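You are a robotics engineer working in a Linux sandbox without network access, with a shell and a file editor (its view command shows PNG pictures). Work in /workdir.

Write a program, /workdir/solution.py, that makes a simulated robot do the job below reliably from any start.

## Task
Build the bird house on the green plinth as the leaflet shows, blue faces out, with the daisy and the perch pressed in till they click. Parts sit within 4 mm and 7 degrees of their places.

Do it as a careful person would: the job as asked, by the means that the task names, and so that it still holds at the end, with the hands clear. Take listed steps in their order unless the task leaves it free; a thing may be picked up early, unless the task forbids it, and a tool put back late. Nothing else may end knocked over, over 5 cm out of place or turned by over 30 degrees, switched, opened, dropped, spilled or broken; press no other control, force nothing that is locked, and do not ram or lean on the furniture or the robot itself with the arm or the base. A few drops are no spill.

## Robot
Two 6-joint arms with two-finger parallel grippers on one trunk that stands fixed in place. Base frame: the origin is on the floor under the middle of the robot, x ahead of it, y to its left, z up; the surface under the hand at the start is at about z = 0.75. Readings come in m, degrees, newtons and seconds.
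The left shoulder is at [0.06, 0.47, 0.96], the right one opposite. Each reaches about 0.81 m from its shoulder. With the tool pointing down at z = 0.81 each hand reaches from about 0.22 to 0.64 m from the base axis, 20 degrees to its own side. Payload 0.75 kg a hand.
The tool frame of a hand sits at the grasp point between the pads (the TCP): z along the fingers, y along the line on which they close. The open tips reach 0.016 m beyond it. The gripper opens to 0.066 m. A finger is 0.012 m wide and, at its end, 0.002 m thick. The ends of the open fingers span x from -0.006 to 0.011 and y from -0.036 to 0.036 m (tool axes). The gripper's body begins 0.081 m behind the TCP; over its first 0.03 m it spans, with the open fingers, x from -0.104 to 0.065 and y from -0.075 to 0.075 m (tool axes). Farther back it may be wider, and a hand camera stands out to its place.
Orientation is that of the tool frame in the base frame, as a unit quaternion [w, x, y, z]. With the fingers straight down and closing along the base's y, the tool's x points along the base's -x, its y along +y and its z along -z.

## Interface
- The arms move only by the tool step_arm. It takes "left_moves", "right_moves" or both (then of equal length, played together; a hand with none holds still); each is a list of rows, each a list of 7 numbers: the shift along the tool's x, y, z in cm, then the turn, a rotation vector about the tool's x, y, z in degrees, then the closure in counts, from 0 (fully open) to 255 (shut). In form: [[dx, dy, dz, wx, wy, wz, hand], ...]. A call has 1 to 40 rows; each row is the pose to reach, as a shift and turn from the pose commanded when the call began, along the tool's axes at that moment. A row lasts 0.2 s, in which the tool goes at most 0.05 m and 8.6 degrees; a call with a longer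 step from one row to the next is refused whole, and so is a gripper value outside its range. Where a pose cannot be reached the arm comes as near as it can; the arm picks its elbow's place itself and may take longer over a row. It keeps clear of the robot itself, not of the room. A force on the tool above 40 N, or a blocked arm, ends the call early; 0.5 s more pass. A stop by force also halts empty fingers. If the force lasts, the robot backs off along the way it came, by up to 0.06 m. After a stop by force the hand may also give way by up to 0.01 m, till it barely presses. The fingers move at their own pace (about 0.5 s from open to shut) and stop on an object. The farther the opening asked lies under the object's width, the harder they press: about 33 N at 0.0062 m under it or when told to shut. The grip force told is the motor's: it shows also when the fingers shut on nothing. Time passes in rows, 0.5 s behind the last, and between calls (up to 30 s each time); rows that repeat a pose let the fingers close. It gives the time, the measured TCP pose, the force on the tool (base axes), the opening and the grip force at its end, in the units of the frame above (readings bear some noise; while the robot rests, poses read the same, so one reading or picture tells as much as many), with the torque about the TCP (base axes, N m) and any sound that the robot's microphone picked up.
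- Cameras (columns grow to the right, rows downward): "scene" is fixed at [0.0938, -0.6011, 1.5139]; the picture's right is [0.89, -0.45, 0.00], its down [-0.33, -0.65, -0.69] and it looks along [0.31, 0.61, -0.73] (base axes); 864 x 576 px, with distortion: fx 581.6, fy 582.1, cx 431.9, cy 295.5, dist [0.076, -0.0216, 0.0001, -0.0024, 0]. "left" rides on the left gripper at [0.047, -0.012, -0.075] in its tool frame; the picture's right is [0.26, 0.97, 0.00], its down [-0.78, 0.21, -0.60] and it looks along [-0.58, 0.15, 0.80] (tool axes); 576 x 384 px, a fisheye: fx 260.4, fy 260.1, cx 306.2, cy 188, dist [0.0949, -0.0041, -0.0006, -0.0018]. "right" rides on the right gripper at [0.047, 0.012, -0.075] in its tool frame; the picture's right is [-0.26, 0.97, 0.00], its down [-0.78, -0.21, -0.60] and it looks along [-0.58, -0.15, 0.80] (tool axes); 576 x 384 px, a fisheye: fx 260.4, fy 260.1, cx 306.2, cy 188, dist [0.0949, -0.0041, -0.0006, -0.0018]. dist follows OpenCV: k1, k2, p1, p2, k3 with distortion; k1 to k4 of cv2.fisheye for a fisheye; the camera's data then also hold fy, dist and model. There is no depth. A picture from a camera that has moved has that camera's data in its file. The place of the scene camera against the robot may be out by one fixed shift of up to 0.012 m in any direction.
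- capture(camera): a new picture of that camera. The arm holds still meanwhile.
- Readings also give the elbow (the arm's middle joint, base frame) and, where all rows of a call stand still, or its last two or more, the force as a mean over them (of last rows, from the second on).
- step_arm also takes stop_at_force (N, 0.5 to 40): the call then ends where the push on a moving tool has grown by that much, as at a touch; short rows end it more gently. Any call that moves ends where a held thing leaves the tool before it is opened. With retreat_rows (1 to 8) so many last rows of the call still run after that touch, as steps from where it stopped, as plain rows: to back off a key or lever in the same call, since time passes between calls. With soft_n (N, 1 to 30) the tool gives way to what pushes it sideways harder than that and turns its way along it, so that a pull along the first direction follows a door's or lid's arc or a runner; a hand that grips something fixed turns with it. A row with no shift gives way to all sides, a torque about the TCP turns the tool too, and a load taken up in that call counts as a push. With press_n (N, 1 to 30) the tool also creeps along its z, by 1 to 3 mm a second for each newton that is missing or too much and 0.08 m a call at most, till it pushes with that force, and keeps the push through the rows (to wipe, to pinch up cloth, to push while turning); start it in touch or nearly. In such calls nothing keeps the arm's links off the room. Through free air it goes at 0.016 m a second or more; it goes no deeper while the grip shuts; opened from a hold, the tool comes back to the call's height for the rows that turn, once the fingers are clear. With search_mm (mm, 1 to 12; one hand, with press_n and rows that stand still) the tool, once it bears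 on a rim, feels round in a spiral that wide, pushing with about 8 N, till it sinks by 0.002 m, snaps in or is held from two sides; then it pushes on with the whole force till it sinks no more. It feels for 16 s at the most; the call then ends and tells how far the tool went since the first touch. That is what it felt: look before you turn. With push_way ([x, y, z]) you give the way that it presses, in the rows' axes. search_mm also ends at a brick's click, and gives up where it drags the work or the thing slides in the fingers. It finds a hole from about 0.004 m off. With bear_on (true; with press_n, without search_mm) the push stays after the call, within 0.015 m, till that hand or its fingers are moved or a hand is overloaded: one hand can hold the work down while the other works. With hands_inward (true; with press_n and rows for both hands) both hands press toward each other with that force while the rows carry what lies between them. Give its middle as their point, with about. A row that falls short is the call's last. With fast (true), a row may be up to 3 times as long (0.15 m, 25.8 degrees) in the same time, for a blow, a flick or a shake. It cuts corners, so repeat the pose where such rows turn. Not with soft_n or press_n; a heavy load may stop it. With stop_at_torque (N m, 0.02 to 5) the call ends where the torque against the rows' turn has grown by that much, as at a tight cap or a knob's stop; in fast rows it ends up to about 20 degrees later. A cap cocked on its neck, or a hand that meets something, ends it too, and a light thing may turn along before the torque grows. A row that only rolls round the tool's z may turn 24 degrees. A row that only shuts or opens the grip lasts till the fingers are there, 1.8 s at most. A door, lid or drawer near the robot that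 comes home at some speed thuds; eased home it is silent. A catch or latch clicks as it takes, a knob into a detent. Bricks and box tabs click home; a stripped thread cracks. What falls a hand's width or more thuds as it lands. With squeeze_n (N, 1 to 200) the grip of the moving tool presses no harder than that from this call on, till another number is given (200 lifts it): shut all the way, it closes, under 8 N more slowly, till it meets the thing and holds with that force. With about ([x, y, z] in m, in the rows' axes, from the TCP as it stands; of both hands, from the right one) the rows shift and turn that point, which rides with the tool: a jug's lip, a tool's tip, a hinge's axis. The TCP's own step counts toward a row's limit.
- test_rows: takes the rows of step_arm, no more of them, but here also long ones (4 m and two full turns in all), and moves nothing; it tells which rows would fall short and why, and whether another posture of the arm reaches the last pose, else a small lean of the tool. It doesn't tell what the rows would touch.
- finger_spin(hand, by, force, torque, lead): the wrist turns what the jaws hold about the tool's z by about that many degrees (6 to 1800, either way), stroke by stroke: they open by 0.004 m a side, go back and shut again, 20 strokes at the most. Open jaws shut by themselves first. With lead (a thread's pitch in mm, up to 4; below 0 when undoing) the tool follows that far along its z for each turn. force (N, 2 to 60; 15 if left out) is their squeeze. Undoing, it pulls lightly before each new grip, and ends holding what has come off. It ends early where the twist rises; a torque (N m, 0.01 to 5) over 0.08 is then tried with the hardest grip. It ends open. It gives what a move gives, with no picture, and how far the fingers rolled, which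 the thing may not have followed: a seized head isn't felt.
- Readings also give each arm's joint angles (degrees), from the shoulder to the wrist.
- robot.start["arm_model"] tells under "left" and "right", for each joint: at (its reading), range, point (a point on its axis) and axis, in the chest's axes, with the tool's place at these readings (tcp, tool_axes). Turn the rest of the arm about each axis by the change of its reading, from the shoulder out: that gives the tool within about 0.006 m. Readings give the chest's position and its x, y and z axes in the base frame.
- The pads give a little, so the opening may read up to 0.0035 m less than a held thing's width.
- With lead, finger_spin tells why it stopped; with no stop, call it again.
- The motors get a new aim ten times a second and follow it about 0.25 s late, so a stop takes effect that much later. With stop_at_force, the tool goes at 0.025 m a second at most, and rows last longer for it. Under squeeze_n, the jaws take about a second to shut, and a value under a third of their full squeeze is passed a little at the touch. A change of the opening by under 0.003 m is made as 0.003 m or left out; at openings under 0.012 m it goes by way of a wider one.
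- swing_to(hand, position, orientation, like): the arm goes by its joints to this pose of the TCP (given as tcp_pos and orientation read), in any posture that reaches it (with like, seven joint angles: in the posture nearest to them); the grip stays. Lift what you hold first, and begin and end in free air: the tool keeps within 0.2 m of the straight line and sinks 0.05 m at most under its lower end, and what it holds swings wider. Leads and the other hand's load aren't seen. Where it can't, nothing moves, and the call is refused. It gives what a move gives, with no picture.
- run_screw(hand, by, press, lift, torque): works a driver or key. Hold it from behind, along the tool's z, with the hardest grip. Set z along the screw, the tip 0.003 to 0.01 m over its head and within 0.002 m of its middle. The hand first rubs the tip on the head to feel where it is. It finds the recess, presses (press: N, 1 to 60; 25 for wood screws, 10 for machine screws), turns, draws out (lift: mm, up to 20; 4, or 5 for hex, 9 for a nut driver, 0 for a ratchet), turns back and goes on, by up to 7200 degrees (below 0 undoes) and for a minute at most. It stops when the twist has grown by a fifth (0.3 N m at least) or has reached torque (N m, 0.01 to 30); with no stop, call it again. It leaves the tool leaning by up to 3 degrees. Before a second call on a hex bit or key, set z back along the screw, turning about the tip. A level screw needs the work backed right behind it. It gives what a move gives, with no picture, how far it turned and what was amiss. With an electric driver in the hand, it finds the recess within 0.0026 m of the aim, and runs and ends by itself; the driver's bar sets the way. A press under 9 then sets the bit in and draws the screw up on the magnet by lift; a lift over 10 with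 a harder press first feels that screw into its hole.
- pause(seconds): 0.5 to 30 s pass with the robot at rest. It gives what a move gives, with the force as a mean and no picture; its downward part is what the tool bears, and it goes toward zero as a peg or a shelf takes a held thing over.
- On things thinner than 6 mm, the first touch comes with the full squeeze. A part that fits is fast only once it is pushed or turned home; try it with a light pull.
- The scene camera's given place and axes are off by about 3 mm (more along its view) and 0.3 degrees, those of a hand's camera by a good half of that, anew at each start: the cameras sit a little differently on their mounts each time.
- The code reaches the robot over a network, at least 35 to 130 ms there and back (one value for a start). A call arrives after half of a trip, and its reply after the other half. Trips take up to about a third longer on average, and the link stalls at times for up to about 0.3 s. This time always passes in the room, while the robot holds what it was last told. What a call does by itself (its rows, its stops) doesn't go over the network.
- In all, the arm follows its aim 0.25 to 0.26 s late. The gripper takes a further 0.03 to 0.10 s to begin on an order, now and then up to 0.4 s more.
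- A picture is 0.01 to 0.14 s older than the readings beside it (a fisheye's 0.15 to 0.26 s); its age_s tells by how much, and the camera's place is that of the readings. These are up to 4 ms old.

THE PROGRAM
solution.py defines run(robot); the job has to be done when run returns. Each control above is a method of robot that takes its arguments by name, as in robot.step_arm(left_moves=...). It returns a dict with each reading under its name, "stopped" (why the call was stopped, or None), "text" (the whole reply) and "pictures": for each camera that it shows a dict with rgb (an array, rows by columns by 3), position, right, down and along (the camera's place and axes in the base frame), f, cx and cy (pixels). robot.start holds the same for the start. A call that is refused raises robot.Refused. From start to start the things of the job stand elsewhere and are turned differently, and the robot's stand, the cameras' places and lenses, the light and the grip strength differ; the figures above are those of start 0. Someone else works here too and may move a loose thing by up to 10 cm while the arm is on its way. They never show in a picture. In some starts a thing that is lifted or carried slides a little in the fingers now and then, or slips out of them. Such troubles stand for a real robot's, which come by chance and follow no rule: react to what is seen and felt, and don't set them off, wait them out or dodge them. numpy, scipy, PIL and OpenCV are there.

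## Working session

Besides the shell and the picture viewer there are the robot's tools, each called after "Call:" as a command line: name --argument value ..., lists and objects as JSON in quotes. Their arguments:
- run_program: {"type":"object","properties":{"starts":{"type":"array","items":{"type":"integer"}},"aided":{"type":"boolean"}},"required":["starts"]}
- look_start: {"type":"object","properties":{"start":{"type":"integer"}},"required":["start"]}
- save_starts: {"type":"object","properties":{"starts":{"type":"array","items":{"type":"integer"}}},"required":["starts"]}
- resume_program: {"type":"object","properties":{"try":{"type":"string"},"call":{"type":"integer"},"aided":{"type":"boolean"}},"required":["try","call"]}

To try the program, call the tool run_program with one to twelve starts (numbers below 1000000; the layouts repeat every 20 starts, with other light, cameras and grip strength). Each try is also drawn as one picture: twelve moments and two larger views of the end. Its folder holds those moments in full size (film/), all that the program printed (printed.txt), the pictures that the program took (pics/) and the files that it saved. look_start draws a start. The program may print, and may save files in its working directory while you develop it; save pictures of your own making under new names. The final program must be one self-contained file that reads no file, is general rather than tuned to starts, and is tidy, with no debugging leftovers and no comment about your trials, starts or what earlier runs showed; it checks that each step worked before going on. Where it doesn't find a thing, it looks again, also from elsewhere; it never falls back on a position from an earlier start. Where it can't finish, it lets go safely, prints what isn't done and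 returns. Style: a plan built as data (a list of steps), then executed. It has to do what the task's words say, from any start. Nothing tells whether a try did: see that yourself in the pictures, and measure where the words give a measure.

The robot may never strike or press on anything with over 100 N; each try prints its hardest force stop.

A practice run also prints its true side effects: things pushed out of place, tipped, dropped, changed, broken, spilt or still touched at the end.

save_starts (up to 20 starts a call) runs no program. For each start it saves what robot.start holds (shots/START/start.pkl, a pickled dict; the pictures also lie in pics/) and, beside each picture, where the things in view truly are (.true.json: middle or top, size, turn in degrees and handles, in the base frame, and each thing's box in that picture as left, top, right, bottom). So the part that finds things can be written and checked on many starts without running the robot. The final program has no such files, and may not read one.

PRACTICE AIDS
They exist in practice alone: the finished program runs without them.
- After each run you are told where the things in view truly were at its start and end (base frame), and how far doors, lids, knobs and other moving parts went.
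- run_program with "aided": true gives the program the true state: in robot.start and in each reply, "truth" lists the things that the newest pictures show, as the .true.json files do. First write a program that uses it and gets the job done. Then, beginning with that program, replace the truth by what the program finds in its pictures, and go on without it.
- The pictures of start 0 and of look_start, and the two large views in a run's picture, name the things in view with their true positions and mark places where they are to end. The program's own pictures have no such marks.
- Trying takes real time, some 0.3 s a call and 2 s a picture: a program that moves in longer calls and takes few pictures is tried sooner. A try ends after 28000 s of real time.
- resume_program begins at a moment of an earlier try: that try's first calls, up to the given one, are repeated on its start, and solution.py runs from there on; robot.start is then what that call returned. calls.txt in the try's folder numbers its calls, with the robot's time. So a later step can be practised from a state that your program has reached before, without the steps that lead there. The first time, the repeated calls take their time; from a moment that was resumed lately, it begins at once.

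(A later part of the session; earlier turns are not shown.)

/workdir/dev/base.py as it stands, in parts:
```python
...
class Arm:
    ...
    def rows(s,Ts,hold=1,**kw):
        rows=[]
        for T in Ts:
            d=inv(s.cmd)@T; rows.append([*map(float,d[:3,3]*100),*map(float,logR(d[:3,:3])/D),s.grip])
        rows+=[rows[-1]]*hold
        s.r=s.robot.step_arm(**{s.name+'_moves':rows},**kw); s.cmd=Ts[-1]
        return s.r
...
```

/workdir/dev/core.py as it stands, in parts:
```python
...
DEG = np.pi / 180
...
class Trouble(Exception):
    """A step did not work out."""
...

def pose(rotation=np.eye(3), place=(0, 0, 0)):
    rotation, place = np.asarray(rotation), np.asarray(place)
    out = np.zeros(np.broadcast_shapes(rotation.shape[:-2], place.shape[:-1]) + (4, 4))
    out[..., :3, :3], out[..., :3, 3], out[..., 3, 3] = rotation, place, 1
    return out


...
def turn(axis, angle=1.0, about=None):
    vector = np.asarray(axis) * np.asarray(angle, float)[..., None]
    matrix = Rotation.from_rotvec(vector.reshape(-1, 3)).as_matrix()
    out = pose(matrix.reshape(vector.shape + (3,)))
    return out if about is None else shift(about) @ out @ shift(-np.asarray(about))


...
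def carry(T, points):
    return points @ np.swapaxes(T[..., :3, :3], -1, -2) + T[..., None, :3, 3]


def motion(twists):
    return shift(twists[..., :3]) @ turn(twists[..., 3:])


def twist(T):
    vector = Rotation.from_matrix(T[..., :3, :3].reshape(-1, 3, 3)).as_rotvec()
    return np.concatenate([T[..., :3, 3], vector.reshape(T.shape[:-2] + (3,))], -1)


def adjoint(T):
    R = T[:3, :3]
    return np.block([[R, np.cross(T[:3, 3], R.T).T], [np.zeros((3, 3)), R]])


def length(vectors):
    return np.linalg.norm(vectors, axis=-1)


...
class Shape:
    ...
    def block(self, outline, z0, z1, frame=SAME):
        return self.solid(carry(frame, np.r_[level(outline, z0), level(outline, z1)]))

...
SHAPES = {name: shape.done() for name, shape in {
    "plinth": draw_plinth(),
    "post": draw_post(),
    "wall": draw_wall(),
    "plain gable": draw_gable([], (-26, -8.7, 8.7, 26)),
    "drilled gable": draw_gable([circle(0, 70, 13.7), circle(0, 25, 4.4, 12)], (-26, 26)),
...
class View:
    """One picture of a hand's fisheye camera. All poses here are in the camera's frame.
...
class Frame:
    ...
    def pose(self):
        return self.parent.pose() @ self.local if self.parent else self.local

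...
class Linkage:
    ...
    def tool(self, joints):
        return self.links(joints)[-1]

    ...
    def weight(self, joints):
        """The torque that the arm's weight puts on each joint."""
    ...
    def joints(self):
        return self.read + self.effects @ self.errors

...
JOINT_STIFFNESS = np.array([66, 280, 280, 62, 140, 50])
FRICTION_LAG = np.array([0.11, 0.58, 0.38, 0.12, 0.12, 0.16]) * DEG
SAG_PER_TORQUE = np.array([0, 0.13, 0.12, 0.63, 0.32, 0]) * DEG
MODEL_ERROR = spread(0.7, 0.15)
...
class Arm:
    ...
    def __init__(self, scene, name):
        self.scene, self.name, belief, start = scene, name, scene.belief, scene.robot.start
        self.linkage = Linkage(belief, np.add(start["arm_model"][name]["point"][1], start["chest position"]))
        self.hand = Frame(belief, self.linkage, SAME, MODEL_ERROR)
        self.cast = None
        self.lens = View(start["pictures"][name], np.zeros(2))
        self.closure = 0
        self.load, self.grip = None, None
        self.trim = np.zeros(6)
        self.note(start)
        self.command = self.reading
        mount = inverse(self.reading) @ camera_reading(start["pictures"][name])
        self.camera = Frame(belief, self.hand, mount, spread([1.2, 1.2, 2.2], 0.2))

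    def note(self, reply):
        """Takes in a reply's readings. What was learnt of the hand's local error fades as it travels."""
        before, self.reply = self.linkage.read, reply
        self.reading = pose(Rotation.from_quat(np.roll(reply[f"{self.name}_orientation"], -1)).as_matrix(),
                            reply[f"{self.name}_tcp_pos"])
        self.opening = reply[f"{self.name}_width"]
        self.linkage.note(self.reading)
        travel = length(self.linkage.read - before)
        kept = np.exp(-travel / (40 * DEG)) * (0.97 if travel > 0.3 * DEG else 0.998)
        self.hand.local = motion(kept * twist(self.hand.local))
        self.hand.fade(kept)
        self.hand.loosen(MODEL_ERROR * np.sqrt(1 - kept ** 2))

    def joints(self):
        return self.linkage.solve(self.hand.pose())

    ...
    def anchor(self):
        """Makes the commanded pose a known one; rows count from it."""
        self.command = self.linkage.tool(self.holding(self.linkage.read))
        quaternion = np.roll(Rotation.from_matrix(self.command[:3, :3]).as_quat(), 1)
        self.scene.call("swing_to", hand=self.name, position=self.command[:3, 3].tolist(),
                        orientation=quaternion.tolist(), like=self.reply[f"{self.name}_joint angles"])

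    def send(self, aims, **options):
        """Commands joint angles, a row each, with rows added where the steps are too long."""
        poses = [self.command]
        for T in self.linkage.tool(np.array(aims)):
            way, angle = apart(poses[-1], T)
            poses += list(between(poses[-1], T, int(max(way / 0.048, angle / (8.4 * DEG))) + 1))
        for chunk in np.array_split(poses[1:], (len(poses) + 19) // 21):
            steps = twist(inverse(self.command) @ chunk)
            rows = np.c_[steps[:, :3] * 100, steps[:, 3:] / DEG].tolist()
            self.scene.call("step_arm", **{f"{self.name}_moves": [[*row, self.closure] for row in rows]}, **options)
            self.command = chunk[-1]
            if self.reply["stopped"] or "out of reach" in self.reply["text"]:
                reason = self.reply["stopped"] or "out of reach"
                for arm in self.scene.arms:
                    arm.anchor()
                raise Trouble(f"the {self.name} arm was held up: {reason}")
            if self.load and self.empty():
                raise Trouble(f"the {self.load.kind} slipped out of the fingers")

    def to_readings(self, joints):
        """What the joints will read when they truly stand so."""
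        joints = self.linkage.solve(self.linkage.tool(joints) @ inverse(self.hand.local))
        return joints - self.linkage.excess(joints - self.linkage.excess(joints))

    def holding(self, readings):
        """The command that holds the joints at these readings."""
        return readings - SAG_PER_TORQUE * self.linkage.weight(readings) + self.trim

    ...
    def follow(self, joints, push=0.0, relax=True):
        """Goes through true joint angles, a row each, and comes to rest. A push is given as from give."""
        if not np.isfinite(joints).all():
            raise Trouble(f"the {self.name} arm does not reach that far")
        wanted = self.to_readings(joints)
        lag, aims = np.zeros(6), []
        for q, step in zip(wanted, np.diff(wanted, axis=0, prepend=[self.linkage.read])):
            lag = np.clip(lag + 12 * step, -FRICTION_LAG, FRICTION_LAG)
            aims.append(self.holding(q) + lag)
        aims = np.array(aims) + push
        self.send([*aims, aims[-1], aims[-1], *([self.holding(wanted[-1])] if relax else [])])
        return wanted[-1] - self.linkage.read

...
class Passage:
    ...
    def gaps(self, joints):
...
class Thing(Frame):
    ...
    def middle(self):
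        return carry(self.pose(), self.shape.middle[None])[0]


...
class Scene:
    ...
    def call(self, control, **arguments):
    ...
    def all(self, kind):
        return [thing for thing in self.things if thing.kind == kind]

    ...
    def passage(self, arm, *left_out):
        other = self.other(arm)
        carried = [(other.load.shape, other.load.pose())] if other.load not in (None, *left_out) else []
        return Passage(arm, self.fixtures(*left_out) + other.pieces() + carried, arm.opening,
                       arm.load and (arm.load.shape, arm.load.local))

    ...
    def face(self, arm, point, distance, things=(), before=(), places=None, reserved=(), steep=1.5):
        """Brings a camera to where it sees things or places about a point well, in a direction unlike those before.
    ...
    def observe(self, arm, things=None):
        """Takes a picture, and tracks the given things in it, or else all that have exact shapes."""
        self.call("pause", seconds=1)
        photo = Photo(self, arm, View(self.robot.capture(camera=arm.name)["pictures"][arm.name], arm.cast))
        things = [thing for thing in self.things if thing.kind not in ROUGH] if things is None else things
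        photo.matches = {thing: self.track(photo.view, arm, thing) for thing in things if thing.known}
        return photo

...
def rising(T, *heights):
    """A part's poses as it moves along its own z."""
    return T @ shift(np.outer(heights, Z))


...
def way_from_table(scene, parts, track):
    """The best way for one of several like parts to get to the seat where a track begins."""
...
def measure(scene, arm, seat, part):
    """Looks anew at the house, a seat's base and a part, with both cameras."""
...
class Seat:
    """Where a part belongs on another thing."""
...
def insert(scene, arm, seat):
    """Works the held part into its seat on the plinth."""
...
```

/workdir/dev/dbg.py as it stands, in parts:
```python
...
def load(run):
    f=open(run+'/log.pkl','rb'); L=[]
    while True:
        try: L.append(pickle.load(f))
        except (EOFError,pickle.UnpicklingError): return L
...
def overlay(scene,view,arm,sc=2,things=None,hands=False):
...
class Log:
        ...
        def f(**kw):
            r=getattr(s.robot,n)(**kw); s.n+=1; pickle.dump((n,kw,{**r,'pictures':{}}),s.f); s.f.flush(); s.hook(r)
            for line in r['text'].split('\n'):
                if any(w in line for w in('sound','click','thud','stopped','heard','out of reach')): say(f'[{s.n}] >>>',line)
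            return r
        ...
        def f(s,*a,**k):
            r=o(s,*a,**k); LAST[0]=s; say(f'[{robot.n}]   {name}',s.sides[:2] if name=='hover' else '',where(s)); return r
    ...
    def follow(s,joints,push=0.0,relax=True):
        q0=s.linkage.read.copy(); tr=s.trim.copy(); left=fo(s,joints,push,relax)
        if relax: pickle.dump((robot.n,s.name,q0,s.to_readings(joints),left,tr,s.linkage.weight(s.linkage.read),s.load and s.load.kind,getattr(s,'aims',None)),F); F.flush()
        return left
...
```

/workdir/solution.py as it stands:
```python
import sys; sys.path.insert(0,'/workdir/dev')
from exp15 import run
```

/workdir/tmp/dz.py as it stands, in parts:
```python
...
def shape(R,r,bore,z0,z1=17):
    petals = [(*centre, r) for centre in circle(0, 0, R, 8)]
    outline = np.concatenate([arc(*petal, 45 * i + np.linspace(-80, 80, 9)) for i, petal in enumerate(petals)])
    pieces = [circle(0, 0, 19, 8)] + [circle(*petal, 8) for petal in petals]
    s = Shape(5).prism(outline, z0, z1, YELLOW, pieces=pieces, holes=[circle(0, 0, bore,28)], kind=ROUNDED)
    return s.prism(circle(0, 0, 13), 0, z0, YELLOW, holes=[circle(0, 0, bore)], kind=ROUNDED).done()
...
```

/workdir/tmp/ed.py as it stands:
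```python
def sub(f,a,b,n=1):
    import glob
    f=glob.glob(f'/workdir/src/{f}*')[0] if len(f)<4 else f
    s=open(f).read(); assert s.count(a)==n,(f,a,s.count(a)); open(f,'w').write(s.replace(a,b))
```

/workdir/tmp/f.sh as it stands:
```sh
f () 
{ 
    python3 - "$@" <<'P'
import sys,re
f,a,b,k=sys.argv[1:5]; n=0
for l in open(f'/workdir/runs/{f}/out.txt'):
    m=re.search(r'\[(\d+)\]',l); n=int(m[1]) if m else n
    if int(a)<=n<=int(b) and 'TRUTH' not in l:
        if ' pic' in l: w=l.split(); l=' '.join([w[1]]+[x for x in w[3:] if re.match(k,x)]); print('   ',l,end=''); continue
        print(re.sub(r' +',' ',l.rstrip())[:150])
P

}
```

```bash
cd /workdir && cat > tmp/ov.py <<'P'
import sys,glob,json; sys.path.insert(0,'dev')
from dbg import *
from PIL import Image
def pics(run):
    calls=[int(l.split()[0]) for l in open(run+'/calls.txt') if l.split()[-1]=='capture']
    fs=sorted((f for f in glob.glob(run+'/pics/*.png') if '/000_' not in f),key=lambda f:int(f.split('/')[-1].split('_')[0]))
    assert len(fs)<=len(calls),(len(fs),len(calls)); calls=calls[-len(fs):] if glob.glob(run+'/state0.pkl')==[] else calls
    return dict(zip(calls,fs))
def pic(f):
    j=json.load(open(f[:-4]+'.json')); j['rgb']=np.array(Image.open(f).convert('RGB')); return j
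def state(run,n):
    sc=pickle.load(open(f'{run}/state{n}.pkl','rb'))
    for t in sc.things: t.shape=SHAPES[t.kind]
    return sc
if __name__=='__main__':
    # ov.py RUN STATE [crop x0 y0 x1 y1]: overlays on the last picture of each camera before that state
    run=glob.glob('runs/'+sys.argv[1]+'*')[0]; n=int(sys.argv[2]); Pm=pics(run); sc=state(run,n); out=[]
    for arm in sc.arms:
        k=max(k for k in Pm if k<=n and arm.name in Pm[k].split('/')[-1]); print(k,Pm[k])
        out.append(overlay(sc,View(pic(Pm[k]),arm.cast),arm,sc=1.5))
    cv2.imwrite('tmp/a.jpg',np.hstack(out))
P
grep -c capture runs/039_start37/calls.txt; ls runs/039_start37/pics/*.png | wc -l; python3 tmp/ov.py 039_start37 814; grep -h -i daisy shots/0/*/*scene.true.json shots/0/*scene.true.json 2>/dev/null | head -1 | python3 -c "
import sys,re; s=sys.stdin.read(); i=s.find('daisy'); print(s[i-10:i+200])"
```

```text
350
353
812 runs/039_start37/pics/870_left.png
814 runs/039_start37/pics/872_right.png
{"name": "daisy ring", "centre": [0.364, -0.285, 0.767], "size": [0.052, 0.052, 0.017], "yaw": -90.0, "tilt": 0, "foot_top_z": [0.759, 0.776], "box": [484, 432, 523, 471]}, {"name": "perch peg", "centre": [0.35
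```

View /workdir/tmp/a.jpg

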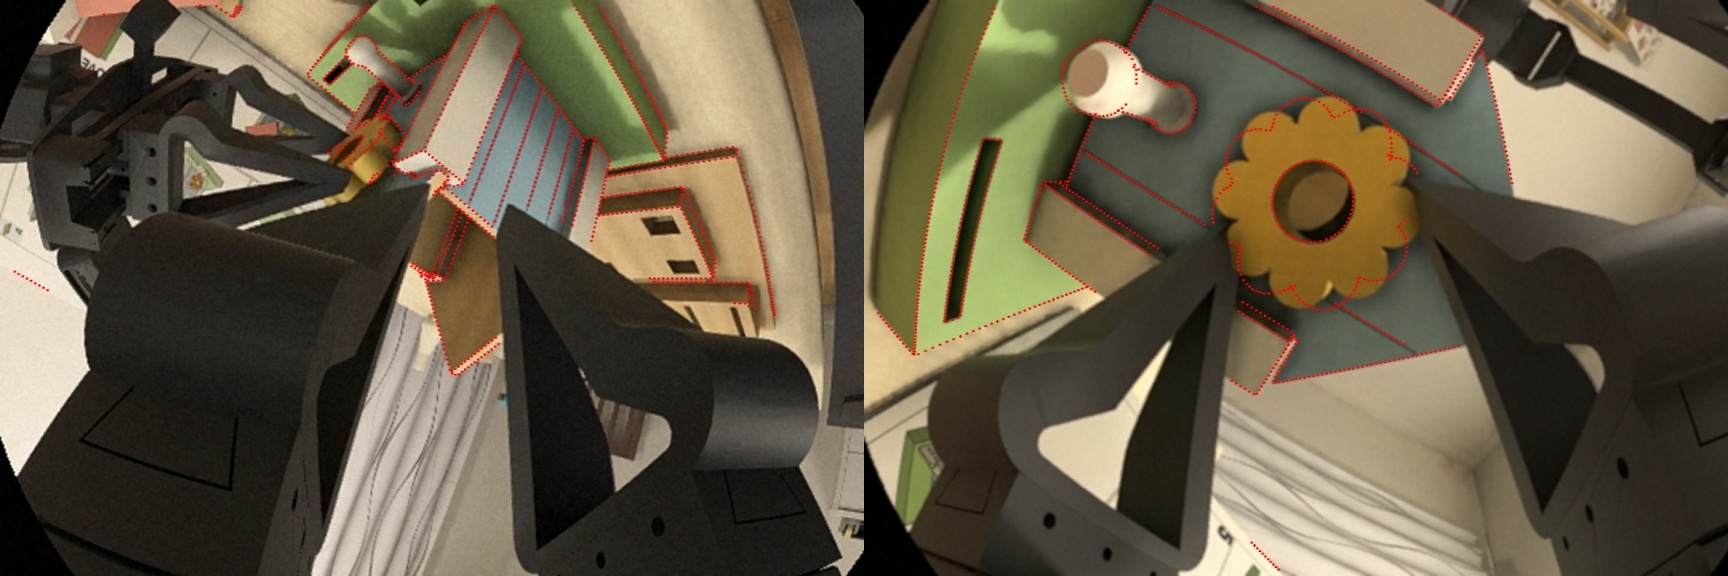

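```bash
cd /workdir && python3 - <<'P'
import sys; sys.path.insert(0,'tmp')
from ov import *
Pm=pics('runs/039_start37'); out=[]
for k in (747,759,769,785,799,814):
    kk=min((c for c in Pm if 'right' in Pm[c].split('/')[-1]),key=lambda c:abs(c-k)); im=cv2.imread(Pm[kk])[50:230,210:390]
    out.append(cv2.resize(cv2.convertScaleAbs(im,alpha=1.5),None,fx=2.4,fy=2.4,interpolation=cv2.INTER_CUBIC)); print(kk)
cv2.imwrite('tmp/a.jpg',np.vstack([np.hstack(out[:3]),np.hstack(out[3:])]))
P
```

```text
748
753
769
785
799
814
```

View /workdir/tmp/a.jpg

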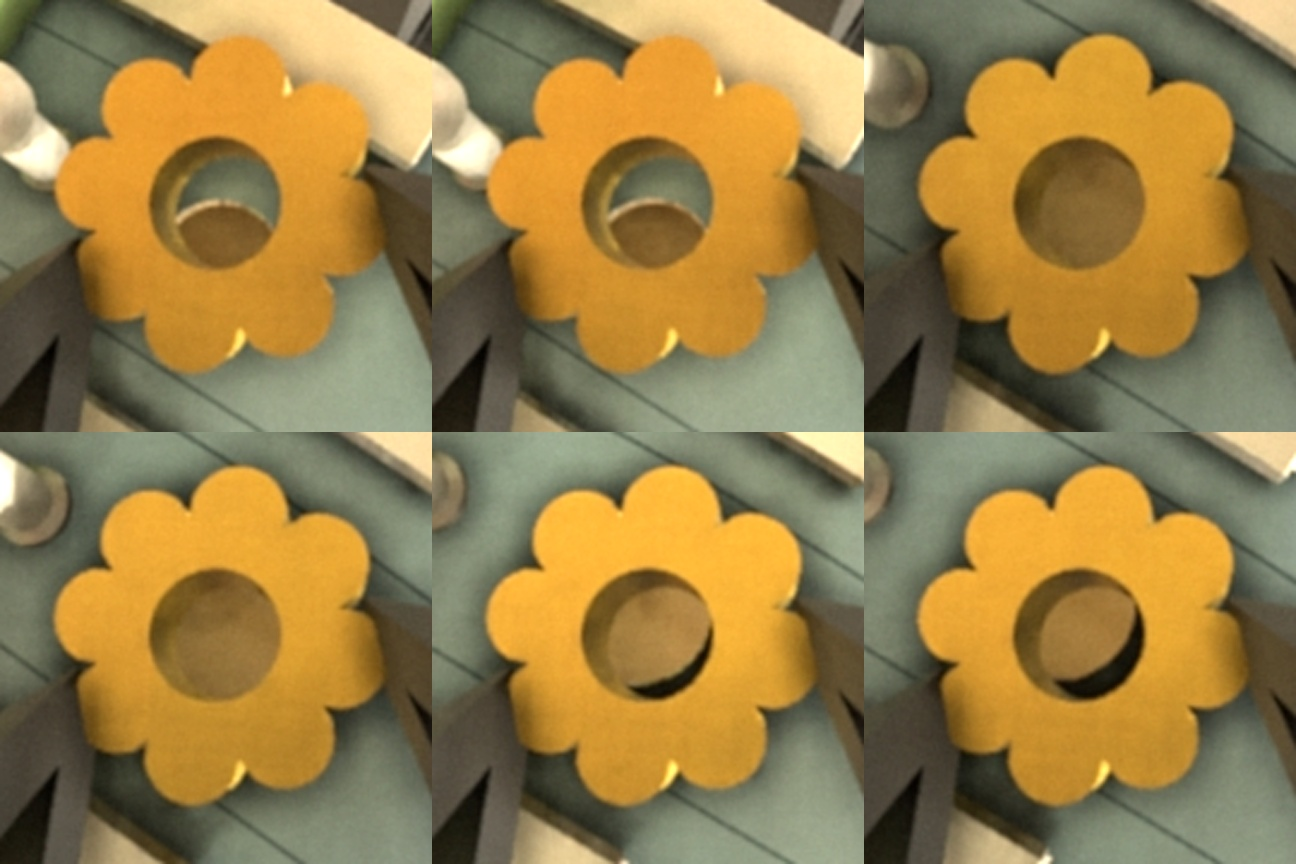

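```bash
cd /workdir && . tmp/f.sh; f 039_start37 726 786 'daisy|drill|plinth' | cut -c1-330 | grep -v '^\[[0-9]*\] F'
```

```text
    r plinth:289/0.91 drille:130/0.58[726] seen [-0.2 0. -4.6][-0.5 -0.9 0. ] slip [-0.2 -0.3 -0.1][ 0.2 -0. -1. ] plinth [-0.3 0.5 0. ] [-0.41 0.49 1.15]mm [ 0.01 0.14 -0.07]deg
 final 0.4mm 1.0deg
=== [726] 1245s step 11 fit a daisy to the drilled gable
 [726] 1246s way_from_table (0s) 4.0 right 30deg@[ 3. -0. 18.]w52 > None
    r daisy:123/0.70    r daisy:141/0.84    r daisy:153/0.89    1265s [741] 1265s way_from_hand (0s) 2.8 right 30deg@[ 4. 0. 19.]w52 > None
    l plinth:119/0.87 drille:44/0.94 daisy:110/0.53    r plinth:219/0.79 drille:131/0.76 daisy:145/0.08!0.5[748] seen slip [-1.4 -0.2 -0.5][-0.1 3. 0.1] plinth [-0. -0.2 0.1] [-0.35 -0.12 1.41]mm [ 0.24 -0.16 -0.54]deg
    l plinth:134/0.95 drille:68/0.67 daisy:94/0.59    r plinth:218/0.78 drille:131/0.76 daisy:149/0.08!0.5[753] seen slip [ 0.3 -0.2 0.1][-1. 1.8 0.3] plinth [0. 0. 0.1] [-0.31 0.08 1.39]mm [ 0.23 -0.11 -0.18]deg
[758] hover [ 1 -1] [-1.4 2.4 3.4][5.1 5. 0.1]
[765] enter [4.5 -2.9 -3. ][-0.3 -0.6 -0.3]
    l plinth:112/0.95 drille:112/0.47!0.1 daisy:20/0.59    r plinth:205/0.78 drille:174/0.47!0.5 daisy:161/0.29!0.6[769] seen [-3.2 -2.5 4.3][2. -3.7 -0.5] slip [ 6.5 -0.2 0. ][ 0.3 -1.2 0.7] plinth [-0.1 0.2 -0.1] [1.11 0.48 2.46]mm [-3.13 -0. -0.56]deg
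[773] hover [1 1] [-1.6 -1.8 3.6][-5. 4.9 0.2]
[781] enter [4.1 0.5 -4.3][-0. -0.3 0.5]
    l plinth:100/0.51 drille:58/0.53!0.2 daisy:24/0.73    r plinth:221/0.85 drille:189/0.34!0.5 daisy:162/0.27!0.7[785] seen [-3.4 -0.7 1.3][-1.7 4.4 2.3] slip [ 1.3 -0.3 0. ][ 0.5 4.4 -0.1] plinth [ 1. 6.3 -0. ] [0.72 0.76 6.57]mm [-2.17 1.63 -0.04]deg
```

```bash
cd /workdir && python3 - <<'P'
import sys; sys.path.insert(0,'tmp')
from ov import *
Pm=pics('runs/039_start37'); out=[]
for k in [c for c in Pm if 730<c<754]:
    im=cv2.imread(Pm[k]); im=im[20:260,180:420] if 'right' in Pm[k].split('/')[-1] else im[0:384,96:480]
    out.append(cv2.resize(cv2.convertScaleAbs(im,alpha=1.3),(400,400),interpolation=cv2.INTER_CUBIC)); print(k,Pm[k][-9:])
out+=[0*out[0]]*8
cv2.imwrite('tmp/a.jpg',np.vstack([np.hstack(out[:4]),np.hstack(out[4:8])]))
P
```

```text
732 right.png
735 right.png
741 right.png
746 _left.png
748 right.png
751 _left.png
753 right.png
```

View /workdir/tmp/a.jpg

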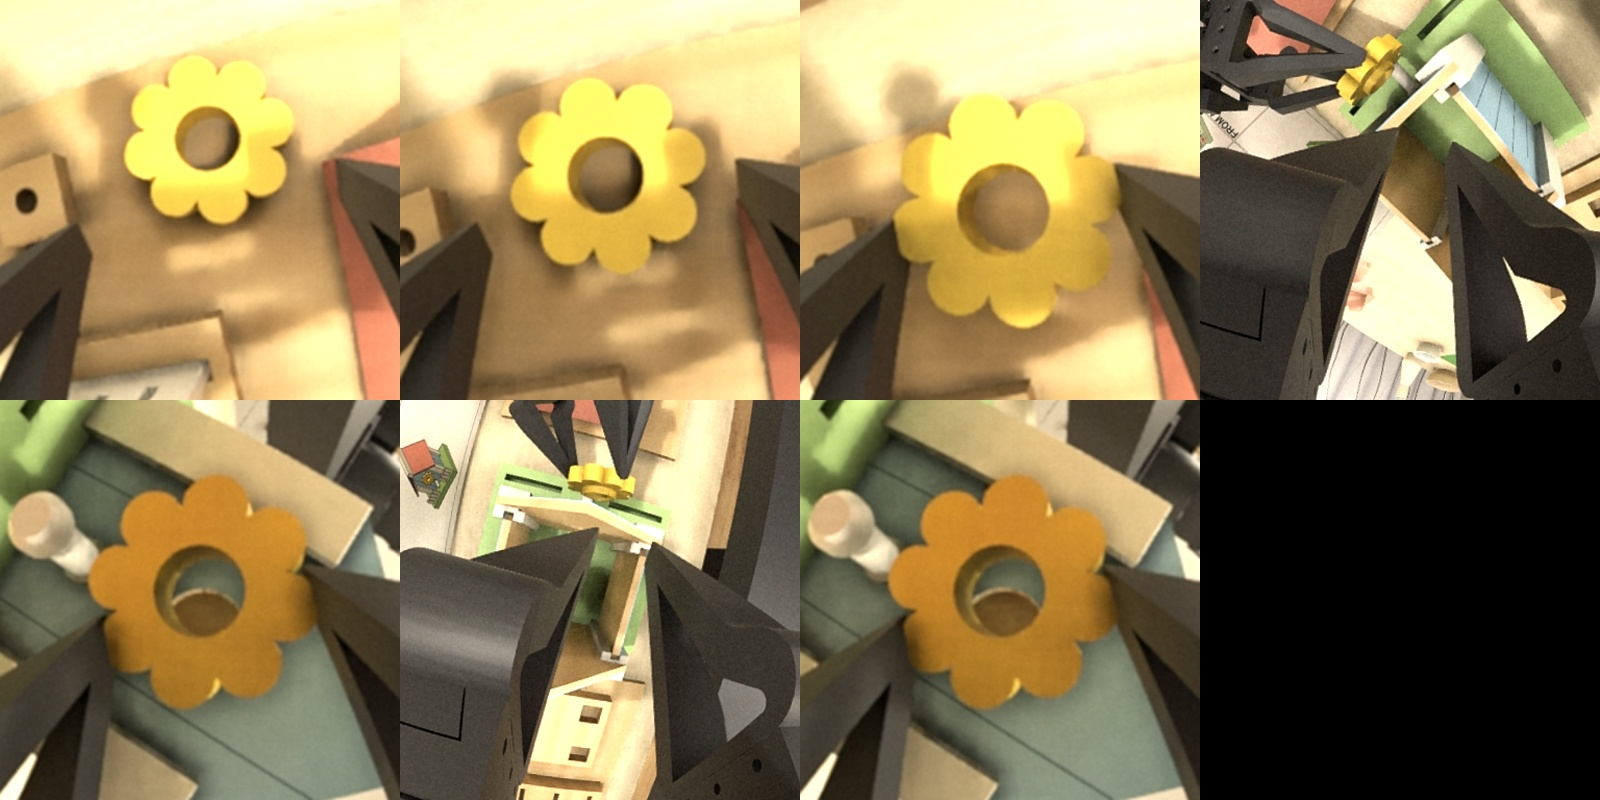

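```bash
cd /workdir && . tmp/f.sh; f 039_start22 597 670 'perch' | cut -c1-200 | head -24; f 039_start24 1380 1500 'fence' | cut -c1-200 | grep -E '!!!|>>>|hunt|way_from|===' | head -24; python3 - <<'P'
import sys; sys.path.insert(0,'tmp')
from ov import *
L=load('runs/039_start37'); print([round(L[k][2]['right_width']*1e3,1) for k in (737,738,740,742,743,745,747)])
sc=state('runs/039_start22',651)
for a in sc.arms: print(a.name,a.load and a.load.kind,a.grip is not None,(a.joints()/DEG).round(),a.opening,sc.passage(a).gaps(a.joints()[None]))
P
```

```text
    l[597] seen [0. 0.8 -94.8][-0. 0.3 0. ] slip [-0.1 0.7 0.4][-0. 0.3 0. ] plinth [0.2 0.2 0. ]
 final 1.0mm 0.3deg
=== [597] 1046s step 10 fit a perch to the drilled gable
 [597] 1047s way_from_table (1s) 15.2 right 90deg@[-1. 5. 17.]w11 > 75deg@[-0. -5. 42.]w16
    r perch:120/0.59    r perch:145/0.54    r perch:122/0.66    1065s [615] 1066s way_from_hand (1s) 9.6 right 90deg@[-1. 6. 16.]w11 > 75deg@[-0. -5. 42.]w16
    l perch:81/0.85    l perch:93/0.96    l perch:104/0.63 [632] 1090s hand_over (25s) [ 0. -0.59 -1.13]mm [-0.97 0.04 0.2 ]deg w14.0
 [632] 1090s way_from_hand (0s) 2.7 left 76deg@[-0. -5. 43.]w16 > None
    r perch:39/0.45!0.7    l perch:88/0.92[639] seen slip [-0.6 0. 0.3][-0.1 9.7 -0.4] plinth [-0. -0.2 0.1] [0.28 0.68 1.09]mm [-0.26 -0.16 0.03]deg
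    r perch:35/0.67    l perch:87/0.96[644] seen slip [-0.1 -0.1 -0.1][-0. 0.5 -0. ] plinth [-0.1 0.1 -0. ] [0.34 0.64 1.35]mm [ 0.01 -0.07 -0.38]deg
[646] hover [ 1 -1] [-2.3 2.5 4.2][9.1 9.2 0. ]
!!! [651] 1129s the left arm does not reach that far
 [651] 1129s recover
=== [651] 1129s step 10 fit a perch to the drilled gable
 [651] 1130s way_from_hand (1s) 8.4 left 66deg@[-0. -5. 44.]w16 > 60deg@[ 0. 5. 20.]w11
 [651] 1134s hand_over failed: the left arm has no clear way
!!! [651] 1134s the left arm has no clear way
 [651] 1134s recover
=== [651] 1134s step 10 fit a perch to the drilled gable
 [651] 1135s way_from_hand (1s) 8.4 left 66deg@[-0. -5. 44.]w16 > 60deg@[ 0. 5. 20.]w11
 [651] 1140s hand_over failed: the left arm has no clear way
!!! [651] 1140s the left arm has no clear way
 [651] 1140s recover
=== [651] 1140s step 10 fit a perch to the drilled gable
 [651] 1140s way_from_hand (1s) 8.4 left 66deg@[-0. -5. 44.]w16 > 60deg@[ 0. 5. 20.]w11
!!! [1397] 2549s the fence does not go in
=== [1397] 2549s step 12 fit a fence to the plinth
[1402] >>> heard: thud
    r fence:114/0.18!0.3 fence:25/0.84    r fence:133/0.37!0.6!!! [1409] 2567s the fence is not where it was
=== [1427] 2591s step 13 fit a fence to the plinth
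 [1427] 2591s way_from_hand (0s) 1.7 right 22deg@[24. 0. 46.]w6 > None
    l fence:42/0.35!0.1 fence:46/0.88    r fence:67/0.56!!! [1450] 2619s the fence is not where it was
=== [1467] 2642s step 13 fit a fence to the plinth
 [1467] 2642s way_from_hand (1s) inf right 19deg@[58. 6. 47.]w6 > None
[1485] >>> right hand out of reach, approached as far as the arm can: row 6 (row 6: the arm would meet the other arm; short by 0.005 m and 2.0 degrees
!!! [1485] 2678s the robot refused a move: it found no way there; nothing moved
=== [1485] 2678s step 13 fit a fence to the plinth
 [1485] 2679s way_from_hand (1s) inf right 59deg@[78. 4. 56.]w6 > None
[1486] >>> right hand out of reach, approached as far as the arm can: row 11 (row 11: the arm would meet the other arm; short by 0.009 m and 2.0 degre
!!! [1487] 2684s the robot refused a move: it found no way there; nothing moved
=== [1487] 2684s step 13 fit a fence to the plinth
 [1487] 2685s way_from_hand (1s) inf right 59deg@[78. 4. 56.]w6 > None
[1488] >>> right hand out of reach, approached as far as the arm can: row 1 (row 1: the arm would meet the other arm; short by 0.02 m and 6.0 degrees)
!!! [1489] 2687s the robot refused a move: it found no way there; nothing moved
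=== [1489] 2687s step 13 fit a fence to the plinth
 [1489] 2688s way_from_hand (1s) inf right 59deg@[78. 4. 56.]w6 > None
[1490] >>> right hand out of reach, approached as far as the arm can: row 1 (row 1: the arm would meet the other arm; short by 0.02 m and 6.0 degrees)
!!! [1491] 2690s the robot refused a move: it found no way there; nothing moved
[1493] >>> stopped in row 4 (right hand): the force on the tool changed by as much as was asked; the commanded pose now lies on the row's line, as far
[62.2, 51.0, 51.0, 47.3, 47.3, 47.3, 47.3]
left perch True [ -70.   71.   22.   26.  100. -148.] 0.014 [-0.]
right None False [  51.   27.   63.    9.   75. -141.] 0.0194 [0.03]
```

```bash
cd /workdir
cat > tmp/fr.py <<'P'
import sys,glob; sys.path.insert(0,'dev')
from dbg import *
def data(pat):
    D=[]
    for f in sorted(glob.glob(f'runs/{pat}/follow.pkl')):
        F=open(f,'rb')
        while True:
            try: D.append((f.split('/')[1],*pickle.load(F)))
            except (EOFError,pickle.UnpicklingError): break
    return D
if __name__=='__main__':
    D=data(sys.argv[1]); print(len(D))
    for j in range(6):
        print('joint',j)
        for run in sorted({d[0] for d in D}):
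            s=''
            for arm in ('left','right'):
                R=[]
                for r,n,a,q0,w,left,tr,wt,ld,aims in D:
                    if r!=run or a!=arm: continue
                    path=np.r_[[q0],w][:,j]; k=max(0,len(path)-4); d=path[-1]-path[k]
                    if abs(d)<2*DEG or abs(left[j])>2.5*DEG: continue
                    q=w[-1,j]-left[j]; R.append((np.sign(d),wt[j],(aims[-2,j]-q)/DEG))   # command minus reached, before relaxing
                R=np.array(R)
                if len(R)<12: continue
                A=np.c_[np.ones(len(R)),R[:,1],R[:,0],R[:,0]*abs(R[:,1])] if j in(1,2) else np.c_[np.ones(len(R)),R[:,1],R[:,0]] if j in(3,4) else np.c_[np.ones(len(R)),R[:,0]]
                c=np.linalg.lstsq(A,R[:,2],rcond=None)[0]; s+=f' {arm[0]} n{len(R)} {c.round(2)} sd{(R[:,2]-A@c).std():.2f}'
            if j in(0,1,2) or run[-2:] in('22','41'): print('  ',run[-2:],s)
P
python3 tmp/fr.py '039*'
```

```text
1736
joint 0
   20  l n20 [0.05 0.03] sd0.12 r n20 [-0.09  0.04] sd0.20
   22  l n68 [0.09 0.11] sd0.17 r n54 [0.03 0.05] sd0.19
   23  l n19 [-0.01  0.12] sd0.16 r n23 [-0.07  0.11] sd0.15
   24  l n66 [0.07 0.12] sd0.22 r n78 [-0.03  0.08] sd0.15
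   37  l n185 [0.05 0.11] sd0.22 r n94 [-0.07  0.14] sd0.25
   41  l n51 [0.11 0.09] sd0.22 r n53 [-0.08  0.17] sd0.23
joint 1
   20  l n28 [-0.26 -0.11  0.17  0.07] sd0.14 r n17 [-0.12 -0.1   0.47  0.02] sd0.19
   22  l n99 [-0.01 -0.15  0.23  0.07] sd0.16 r n115 [-0.26 -0.1   0.11  0.09] sd0.18
   23  l n20 [-0.19 -0.12  0.15  0.08] sd0.14 r n22 [-0.13 -0.12  0.3   0.07] sd0.17
   24  l n73 [-0.   -0.15  0.32  0.06] sd0.23 r n109 [ 0.1  -0.14  0.43  0.05] sd0.20
   37  l n183 [-0.04 -0.15  0.33  0.06] sd0.22 r n92 [ 0.03 -0.16  0.34  0.07] sd0.24
   41  l n63 [-0.03 -0.14  0.37  0.06] sd0.23 r n88 [ 0.11 -0.16  0.23  0.08] sd0.26
joint 2
   20  l n21 [ 1.02 -0.39 -1.29  0.47] sd0.28 r n17 [-0.22 -0.04  0.89 -0.14] sd0.23
   22  l n93 [-0.03 -0.1   0.1   0.1 ] sd0.26 r n105 [-0.09 -0.15 -0.11  0.11] sd0.27
   23  l n16 [ 1.41 -0.49 -1.75  0.57] sd0.21 r n18 [-0.51  0.02 -1.37  0.4 ] sd0.25
   24  l n66 [-0.15 -0.04  0.6  -0.06] sd0.33 r n109 [-0.18 -0.09  0.06  0.1 ] sd0.25
   37  l n192 [-1.02  0.2   1.1  -0.18] sd0.32 r n91 [-0.47  0.01  0.68 -0.08] sd0.29
   41  l n52 [-0.92  0.14  0.79 -0.09] sd0.34 r n73 [-0.23 -0.04  0.74 -0.12] sd0.35
joint 3
   22  l n66 [-0.04 -0.39  0.11] sd0.24 r n95 [-0.12 -0.97  0.13] sd0.20
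   41  l n53 [-0.05 -0.72  0.18] sd0.22 r n58 [ 0.02 -1.36  0.08] sd0.25
joint 4
   22  l n107 [ 0.05 -0.2   0.19] sd0.20 r n108 [0.05 0.15 0.13] sd0.23
   41  l n56 [-0.07 -0.34  0.17] sd0.27 r n77 [-0.07 -0.18  0.1 ] sd0.25
joint 5
   22  l n72 [0.07 0.11] sd0.31 r n91 [0.07 0.18] sd0.30
   41  l n55 [0.07 0.08] sd0.32 r n69 [-0.16  0.2 ] sd0.40
```

```bash
cd /workdir && . tmp/f.sh; (f 039_start22 395 483 'zz'; f 039_start37 330 495 'zz') | sed -E 's/^( +[lr])+//' | cut -c1-135 | grep -v -E 'way_from|final'
```

```text
[403] seen slip [-0.1 0.1 -0.6][-1. -0.9 0.1] plinth [-0. 0. 0.]
[408] hover [1 1] [1.9 0.3 1.8][-11.5 -0.3 0. ]
[415] enter [0.8 4.5 -18.7][0.7 -0.4 -0.1]
[419] seen [0.5 3.5 -19.4][0.3 -0.2 -0.2] slip [ 0. -0. 0.2][0.4 0.2 0.2] plinth [-0.5 0.2 -0. ]
[426] push_home [1. 0.5 -94.8][0.2 0. -0.3]
[430] seen [2.5 0.9 -93.5][-0.1 -0.7 -0.1] slip [-0.1 0.1 -0.2][ 0.2 -0.7 -0.1] plinth [ 0.3 -0.2 0.1]
[435] hover [-1 1] [-0.7 -1.5 3.5][-12.1 -0.1 -0.2]
[442] enter [-1.6 4.9 -1.4][0.3 0.1 -0.1]
[446] seen [-3.1 5.6 -0.6][0.8 1. -0.2] slip [ 0.1 0. -0.1][-0.4 1. 0.1] plinth [-0.3 0.3 -0.1]
[451] hover [1 1] [0. -2.3 4.9][-12.1 -0. -0. ]
[459] enter [-3.7 0.1 -9.9][-0.1 0.4 -0.2]
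[463] seen [-4.1 0.7 -10.6][0. 0.6 -0.2] slip [ 0. -0. 0.1][-0.1 0.2 -0.1] plinth [0.2 0. 0.1]
[472] push_home [-0.5 -0.6 -94.5][-0.2 0.1 -0.2]
[476] seen [1.4 -0.4 -93. ][-0. -0.8 0. ] slip [-1.2 0. -0.2][-0.1 -1. -0.1] plinth [-0.1 0.1 -0. ]
[483] seen [-0. -0.1 -94.8][-0.3 -0.1 0. ] slip [ 0.2 -0. -0.1][ 0.1 -0.3 0. ] plinth [ 0. -0.1 -0.1]
=== [483] 873s step 8 fit a plain gable to the plinth
[341] seen slip [-0.1 0. -0.3][ 0. -1.1 0. ] plinth [-0.6 0.2 0. ]
[342] hover [ 1 -1] [-0.2 2.7 5.1][11.9 -0.1 0. ]
[349] enter [1.7 -0.7 -12.4][-0.2 -0.3 -0.5]
[353] seen [0.7 -1.3 -12.4][-0.2 -0.2 -0.4] slip [ 0.1 -0.1 -0.2][-0.1 0.2 0. ] plinth [ 0. -0.1 -0. ]
[361] push_home [-1.6 0.7 -93.8][-0.5 0.3 0.2]
[365] seen [-1.3 0.4 -92.9][-0.3 0.3 0.2] slip [-0. 0. -0.3][ 0. 0.1 -0. ] plinth [-0. 0. 0.]
[371] hover [-1 -1] [0.1 2.5 4.4][11.9 -0.1 -0.2]
[378] enter [1.8 -5.7 -2.5][-0.3 -0.2 -0.4]
[382] seen [1.4 -5.6 -2.2][-0.2 -0.6 -0.3] slip [-0. -0.1 -0.1][-0. -0.4 0.1] plinth [-0.1 -0.4 -0. ]
[388] hover [1 1] [0.3 -1.9 4.1][-12. -0. 0.2]
[397] enter [-2.4 3.4 -39.3][0. 0.4 0.5]
[401] seen [-2.7 2.7 -39.8][-0.2 0.5 0.5] slip [-0. 0.1 0.5][0.2 0.1 0. ] plinth [0.1 0. 0. ]
[406] push_home [-0.9 0.4 -94.7][0.1 0.1 -0.1]
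[410] seen [-1.5 -0.1 -94.8][0. 0. -0.2] slip [0.7 0.1 0.3][-0. -0. -0.] plinth [-0.1 -0. 0. ]
[417] seen [-0.2 -0.4 -94.5][-0.1 -0.7 -0.5] slip [-0.2 -0.5 0.1][-0.7 0.1 -0.5] plinth [ 0. -0. 0.]
=== [417] 763s step 7 fit a wall to the plinth
[438] seen slip [-0. 0.6 2. ][0.4 0.7 0.4] plinth [-0.5 0.2 0.2]
[443] hover [1 1] [-0.7 -1.7 4.4][-12. 0.3 -0.3]
[451] enter [-0.9 3. -1.6][0.2 0.1 -0.1]
[455] seen [-1.9 3.1 -2.7][0.1 1. -0.3] slip [ 0.8 -0. 0.1][-0.2 -1. 0.3] plinth [-0.2 0. 0.1]
[459] hover [-1 1] [0.1 -1.8 5.1][-11.9 0.2 0.1]
[467] enter [-1.6 3.2 -3.9][0.1 0.1 -0.4]
[471] seen [-0.1 3.6 -4.8][0.3 -1.2 -0.4] slip [-0.6 -0.1 -0.2][-0.1 1.2 0.1] plinth [-0. 0.1 0.1]
[484] push_home [1.2 -0.5 -93.7][-0.1 -0.1 -0.5]
[488] seen [1.6 1. -93.6][-0. 0.5 -0. ] slip [ 1.2 0.3 -0.3][-0. -0.6 -0.2] plinth [ 0.4 -0.5 -0.3]
[495] seen [0.1 0.6 -94.5][-0.3 0.8 -0. ] slip [-0.5 -0.2 -0.1][-0.8 -0.3 -0. ] plinth [-0.1 -0.1 0. ]
=== [495] 881s step 8 fit a plain gable to the plinth
```

```bash
cd /workdir && cat > tmp/prof.py <<'P'
import sys; sys.path.insert(0,'tmp')
from ov import *
import cProfile,pstats,time
run='runs/039_start41'; Pm=pics(run); sc=state(run,538); L=load(run)
class R:
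    Refused=ValueError
    def pause(s,**k): return L[537][2]
    def capture(s,camera): return {'pictures':{camera:pic(Pm[max(k for k in Pm if k<=538 and camera in Pm[k].split('/')[-1])])}}
sc.robot=R(); Arm.follow=lambda *a,**k:0
def timed(name,f):
    t=time.time(); c=time.process_time(); pr=cProfile.Profile(); pr.enable(); f(); pr.disable(); print('==',name,round(time.time()-t,2),'cpu',round(time.process_time()-c,2))
    st=pstats.Stats(pr); rows=sorted(st.stats.items(),key=lambda kv:-kv[1][3])
    print('  cum',' '.join(f'{k[2]}:{v[3]:.2f}' for k,v in rows[1:16] if '<' not in k[2]))
    print('  own',' '.join(f'{k[2][:25]}:{v[2]:.2f}/{v[1]}' for k,v in sorted(rows,key=lambda kv:-kv[1][2])[:8]))
pl=sc.all('plinth')[0]
timed('observe',lambda:[sc.observe(a) for a in sc.arms])
w=sc.all('plain gable')[0]
timed('measure',lambda:measure(sc,sc.arms[0],Seat(pl,SAME),w))
timed('face',lambda:sc.face(sc.arms[1],w.middle(),.2,[w],[],carry(w.pose(),w.shape.spots[::20])))
timed('way',lambda:way_from_table(sc,sc.all('drilled gable'),rising(pl.pose()@FRONT,0,.05,.1)))
P
python3 tmp/prof.py; OPENBLAS_NUM_THREADS=1 python3 tmp/prof.py | grep ==
```

```text
== observe 0.61 cpu 1.05
  cum observe:0.61 track:0.41 fit:0.18 visible:0.16 outline:0.15 __init__:0.15 relation:0.09 jacobian:0.08 _amax:0.06 update:0.06 adjoint:0.05
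  own <method 'reduce' of 'nump:0.10/8382 __init__:0.05/2 visible:0.03/86 depth:0.03/557 pose:0.02/7692 turn:0.02/2396 <method 'decode' of 'Imag:0.02/11 <built-in method numpy.ar:0.01/2766
== measure 0.58 cpu 1.12
  cum measure:0.58 observe:0.58 track:0.44 fit:0.21 visible:0.19 outline:0.18 __init__:0.11 relation:0.10 jacobian:0.08 _amax:0.06 update:0.06
  own <method 'reduce' of 'nump:0.11/9782 visible:0.04/100 depth:0.04/668 __init__:0.02/2 pose:0.02/8314 turn:0.02/2504 <method 'decode' of 'Imag:0.02/11 carry:0.01/3094
== face 0.23 cpu 0.36
  cum face:0.23 gaps:0.12 clearance:0.12 visible:0.06 distance:0.06 route:0.04 outline:0.04 _amax:0.03 length:0.02 norm:0.02 screens:0.02 pose:0.02 clear:0.02
  own <method 'reduce' of 'nump:0.05/7426 distance:0.02/864 clearance:0.02/12 carry:0.01/1892 depth:0.01/304 visible:0.01/36 pose:0.01/3268 norm:0.01/1510
== way 0.32 cpu 0.31
  cum way_from_table:0.32 holding_costs:0.31 gaps:0.31 clearance:0.30 seating_costs:0.23 distance:0.12 _amax:0.05 length:0.04 norm:0.04 carry:0.03 inverse:0.02 min:0.02 _wrapreduction:0.02
  own <method 'reduce' of 'nump:0.08/14480 clearance:0.06/42 distance:0.05/2912 carry:0.03/2912 norm:0.01/1460 _broadcast_to:0.01/1456 inverse:0.01/1456 array_split:0.01/1456
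== observe 0.58 cpu 0.57
== measure 0.6 cpu 0.59
== face 0.24 cpu 0.23
== way 0.3 cpu 0.3
```

```bash
cd /workdir && cat tmp/ed.py build.py && cp -r src tmp/src_0700 && python3 - <<'P'
import sys; sys.path.insert(0,'tmp'); from ed import sub
# ---- friction grows with the load; trim fades
sub('60','FRICTION_LAG = np.array([0.11, 0.58, 0.38, 0.12, 0.12, 0.16]) * DEG\nSAG_PER_TORQUE = np.array([0, 0.13, 0.12, 0.63, 0.32, 0]) * DEG',
 'FRICTION_LAG = np.array([0.11, 0.28, 0.13, 0.11, 0.11, 0.14]) * DEG\nLAG_PER_TORQUE = 0.068 * DEG\nSAG_PER_TORQUE = np.array([0, 0.145, 0.125, 0.75, 0.2, 0]) * DEG')
sub('60','''        for q, step in zip(wanted, np.diff(wanted, axis=0, prepend=[self.linkage.read])):
            lag = np.clip(lag + 12 * step, -FRICTION_LAG, FRICTION_LAG)
''','''        for q, step in zip(wanted, np.diff(wanted, axis=0, prepend=[self.linkage.read])):
            most = FRICTION_LAG + LAG_PER_TORQUE * np.abs(self.linkage.weight(q))
            lag = np.clip(lag + 12 * step, -most, most)
''')
sub('60','''        self.hand.local = motion(kept * twist(self.hand.local))
''','''        self.trim *= kept ** 2
        self.hand.local = motion(kept * twist(self.hand.local))
''')
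sub('60','''        self.load, self.grip = None, None
''','''        self.load, self.grip = None, None
        self.adrift = True
''')
sub('60','''        """Makes the commanded pose a known one; rows count from it."""
        self.command = self.linkage.tool(self.holding(self.linkage.read))
        quaternion = np.roll(Rotation.from_matrix(self.command[:3, :3]).as_quat(), 1)
        self.scene.call("swing_to", hand=self.name, position=self.command[:3, 3].tolist(),
                        orientation=quaternion.tolist(), like=self.reply[f"{self.name}_joint angles"])
''','''        """Makes the commanded pose a known one; rows count from it. In a tight spot that has to wait."""
        self.command, self.adrift = self.linkage.tool(self.holding(self.linkage.read)), True
        quaternion = np.roll(Rotation.from_matrix(self.command[:3, :3]).as_quat(), 1)
        with suppress(Trouble):
            self.scene.call("swing_to", hand=self.name, position=self.command[:3, 3].tolist(),
                            orientation=quaternion.tolist(), like=self.reply[f"{self.name}_joint angles"])
            self.adrift = False
''')
sub('60','''        """Commands joint angles, a row each, with rows added where the steps are too long."""
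''','''        """Commands joint angles, a row each, with rows added where the steps are too long."""
        if not np.isfinite(aims).all():
            raise Trouble(f"the {self.name} arm does not reach that far")
''')
sub('60','''        if not np.isfinite(joints).all():
            raise Trouble(f"the {self.name} arm does not reach that far")
        wanted = self.to_readings(joints)
''','''        wanted = self.to_readings(joints)
''')
# ---- geometry without scipy's overhead, and NaN passes through
sub('10','''    vector = np.asarray(axis) * np.asarray(angle, float)[..., None]
    matrix = Rotation.from_rotvec(vector.reshape(-1, 3)).as_matrix()
    out = pose(matrix.reshape(vector.shape + (3,)))
''','''    vector = np.asarray(axis) * np.asarray(angle, float)[..., None]
    cross, halves = (vector @ CROSS).reshape(vector.shape + (3,)), length(vector)[..., None, None] / np.pi
    out = pose(np.eye(3) + np.sinc(halves) * cross + np.sinc(halves / 2) ** 2 / 2 * cross @ cross)
''')
sub('10','''def pose(rotation''','''CROSS = np.cross(np.eye(3)[None], np.eye(3)[:, None]).reshape(3, 9)


def pose(rotation''')
sub('10','''    R = T[:3, :3]
    return np.block([[R, np.cross(T[:3, 3], R.T).T], [np.zeros((3, 3)), R]])
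''','''    out, R = np.zeros((6, 6)), T[:3, :3]
    out[:3, :3], out[:3, 3:], out[3:, 3:] = R, (T[:3, 3] @ CROSS).reshape(3, 3) @ R, R
    return out
''')
sub('10','''    return np.linalg.norm(vectors, axis=-1)''','''    return np.sqrt(np.einsum("...i,...i", vectors, vectors))''')
P
./build.py && python3 - <<'P'
import sys; sys.path.insert(0,'dev'); from core import *
v=np.random.randn(5,3); print(abs(turn(v)[:,:3,:3]-Rotation.from_rotvec(v).as_matrix()).max(), length(np.array([3,4])))
T=motion(np.random.randn(6)); R=T[:3,:3]; print(abs(adjoint(T)-np.block([[R, np.cross(T[:3, 3], R.T).T], [np.zeros((3, 3)), R]])).max())
P
```

```text
def sub(f,a,b,n=1):
    import glob
    f=glob.glob(f'/workdir/src/{f}*')[0] if len(f)<4 else f
    s=open(f).read(); assert s.count(a)==n,(f,a,s.count(a)); open(f,'w').write(s.replace(a,b))
#!/usr/bin/env python3
# build.py            -> dev/core.py only
# build.py final      -> solution.py = core
# build.py dev NAME   -> solution.py = stub that runs dev/NAME.py
import sys, glob
text = "\n\n".join(open(f).read().strip("\n") + "\n" for f in sorted(glob.glob("/workdir/src/*.py")))
open("/workdir/dev/core.py", "w").write(text)
if sys.argv[1:] == ["final"]:
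    open("/workdir/solution.py", "w").write(text)
elif sys.argv[1:2] == ["dev"]:
    open("/workdir/solution.py", "w").write(f"import sys; sys.path.insert(0,'/workdir/dev')\nfrom {sys.argv[2]} import run\n")
print(text.count("\n"), "lines")
2261 lines
2.220446049250313e-16 5.0
5.551115123125783e-17
```

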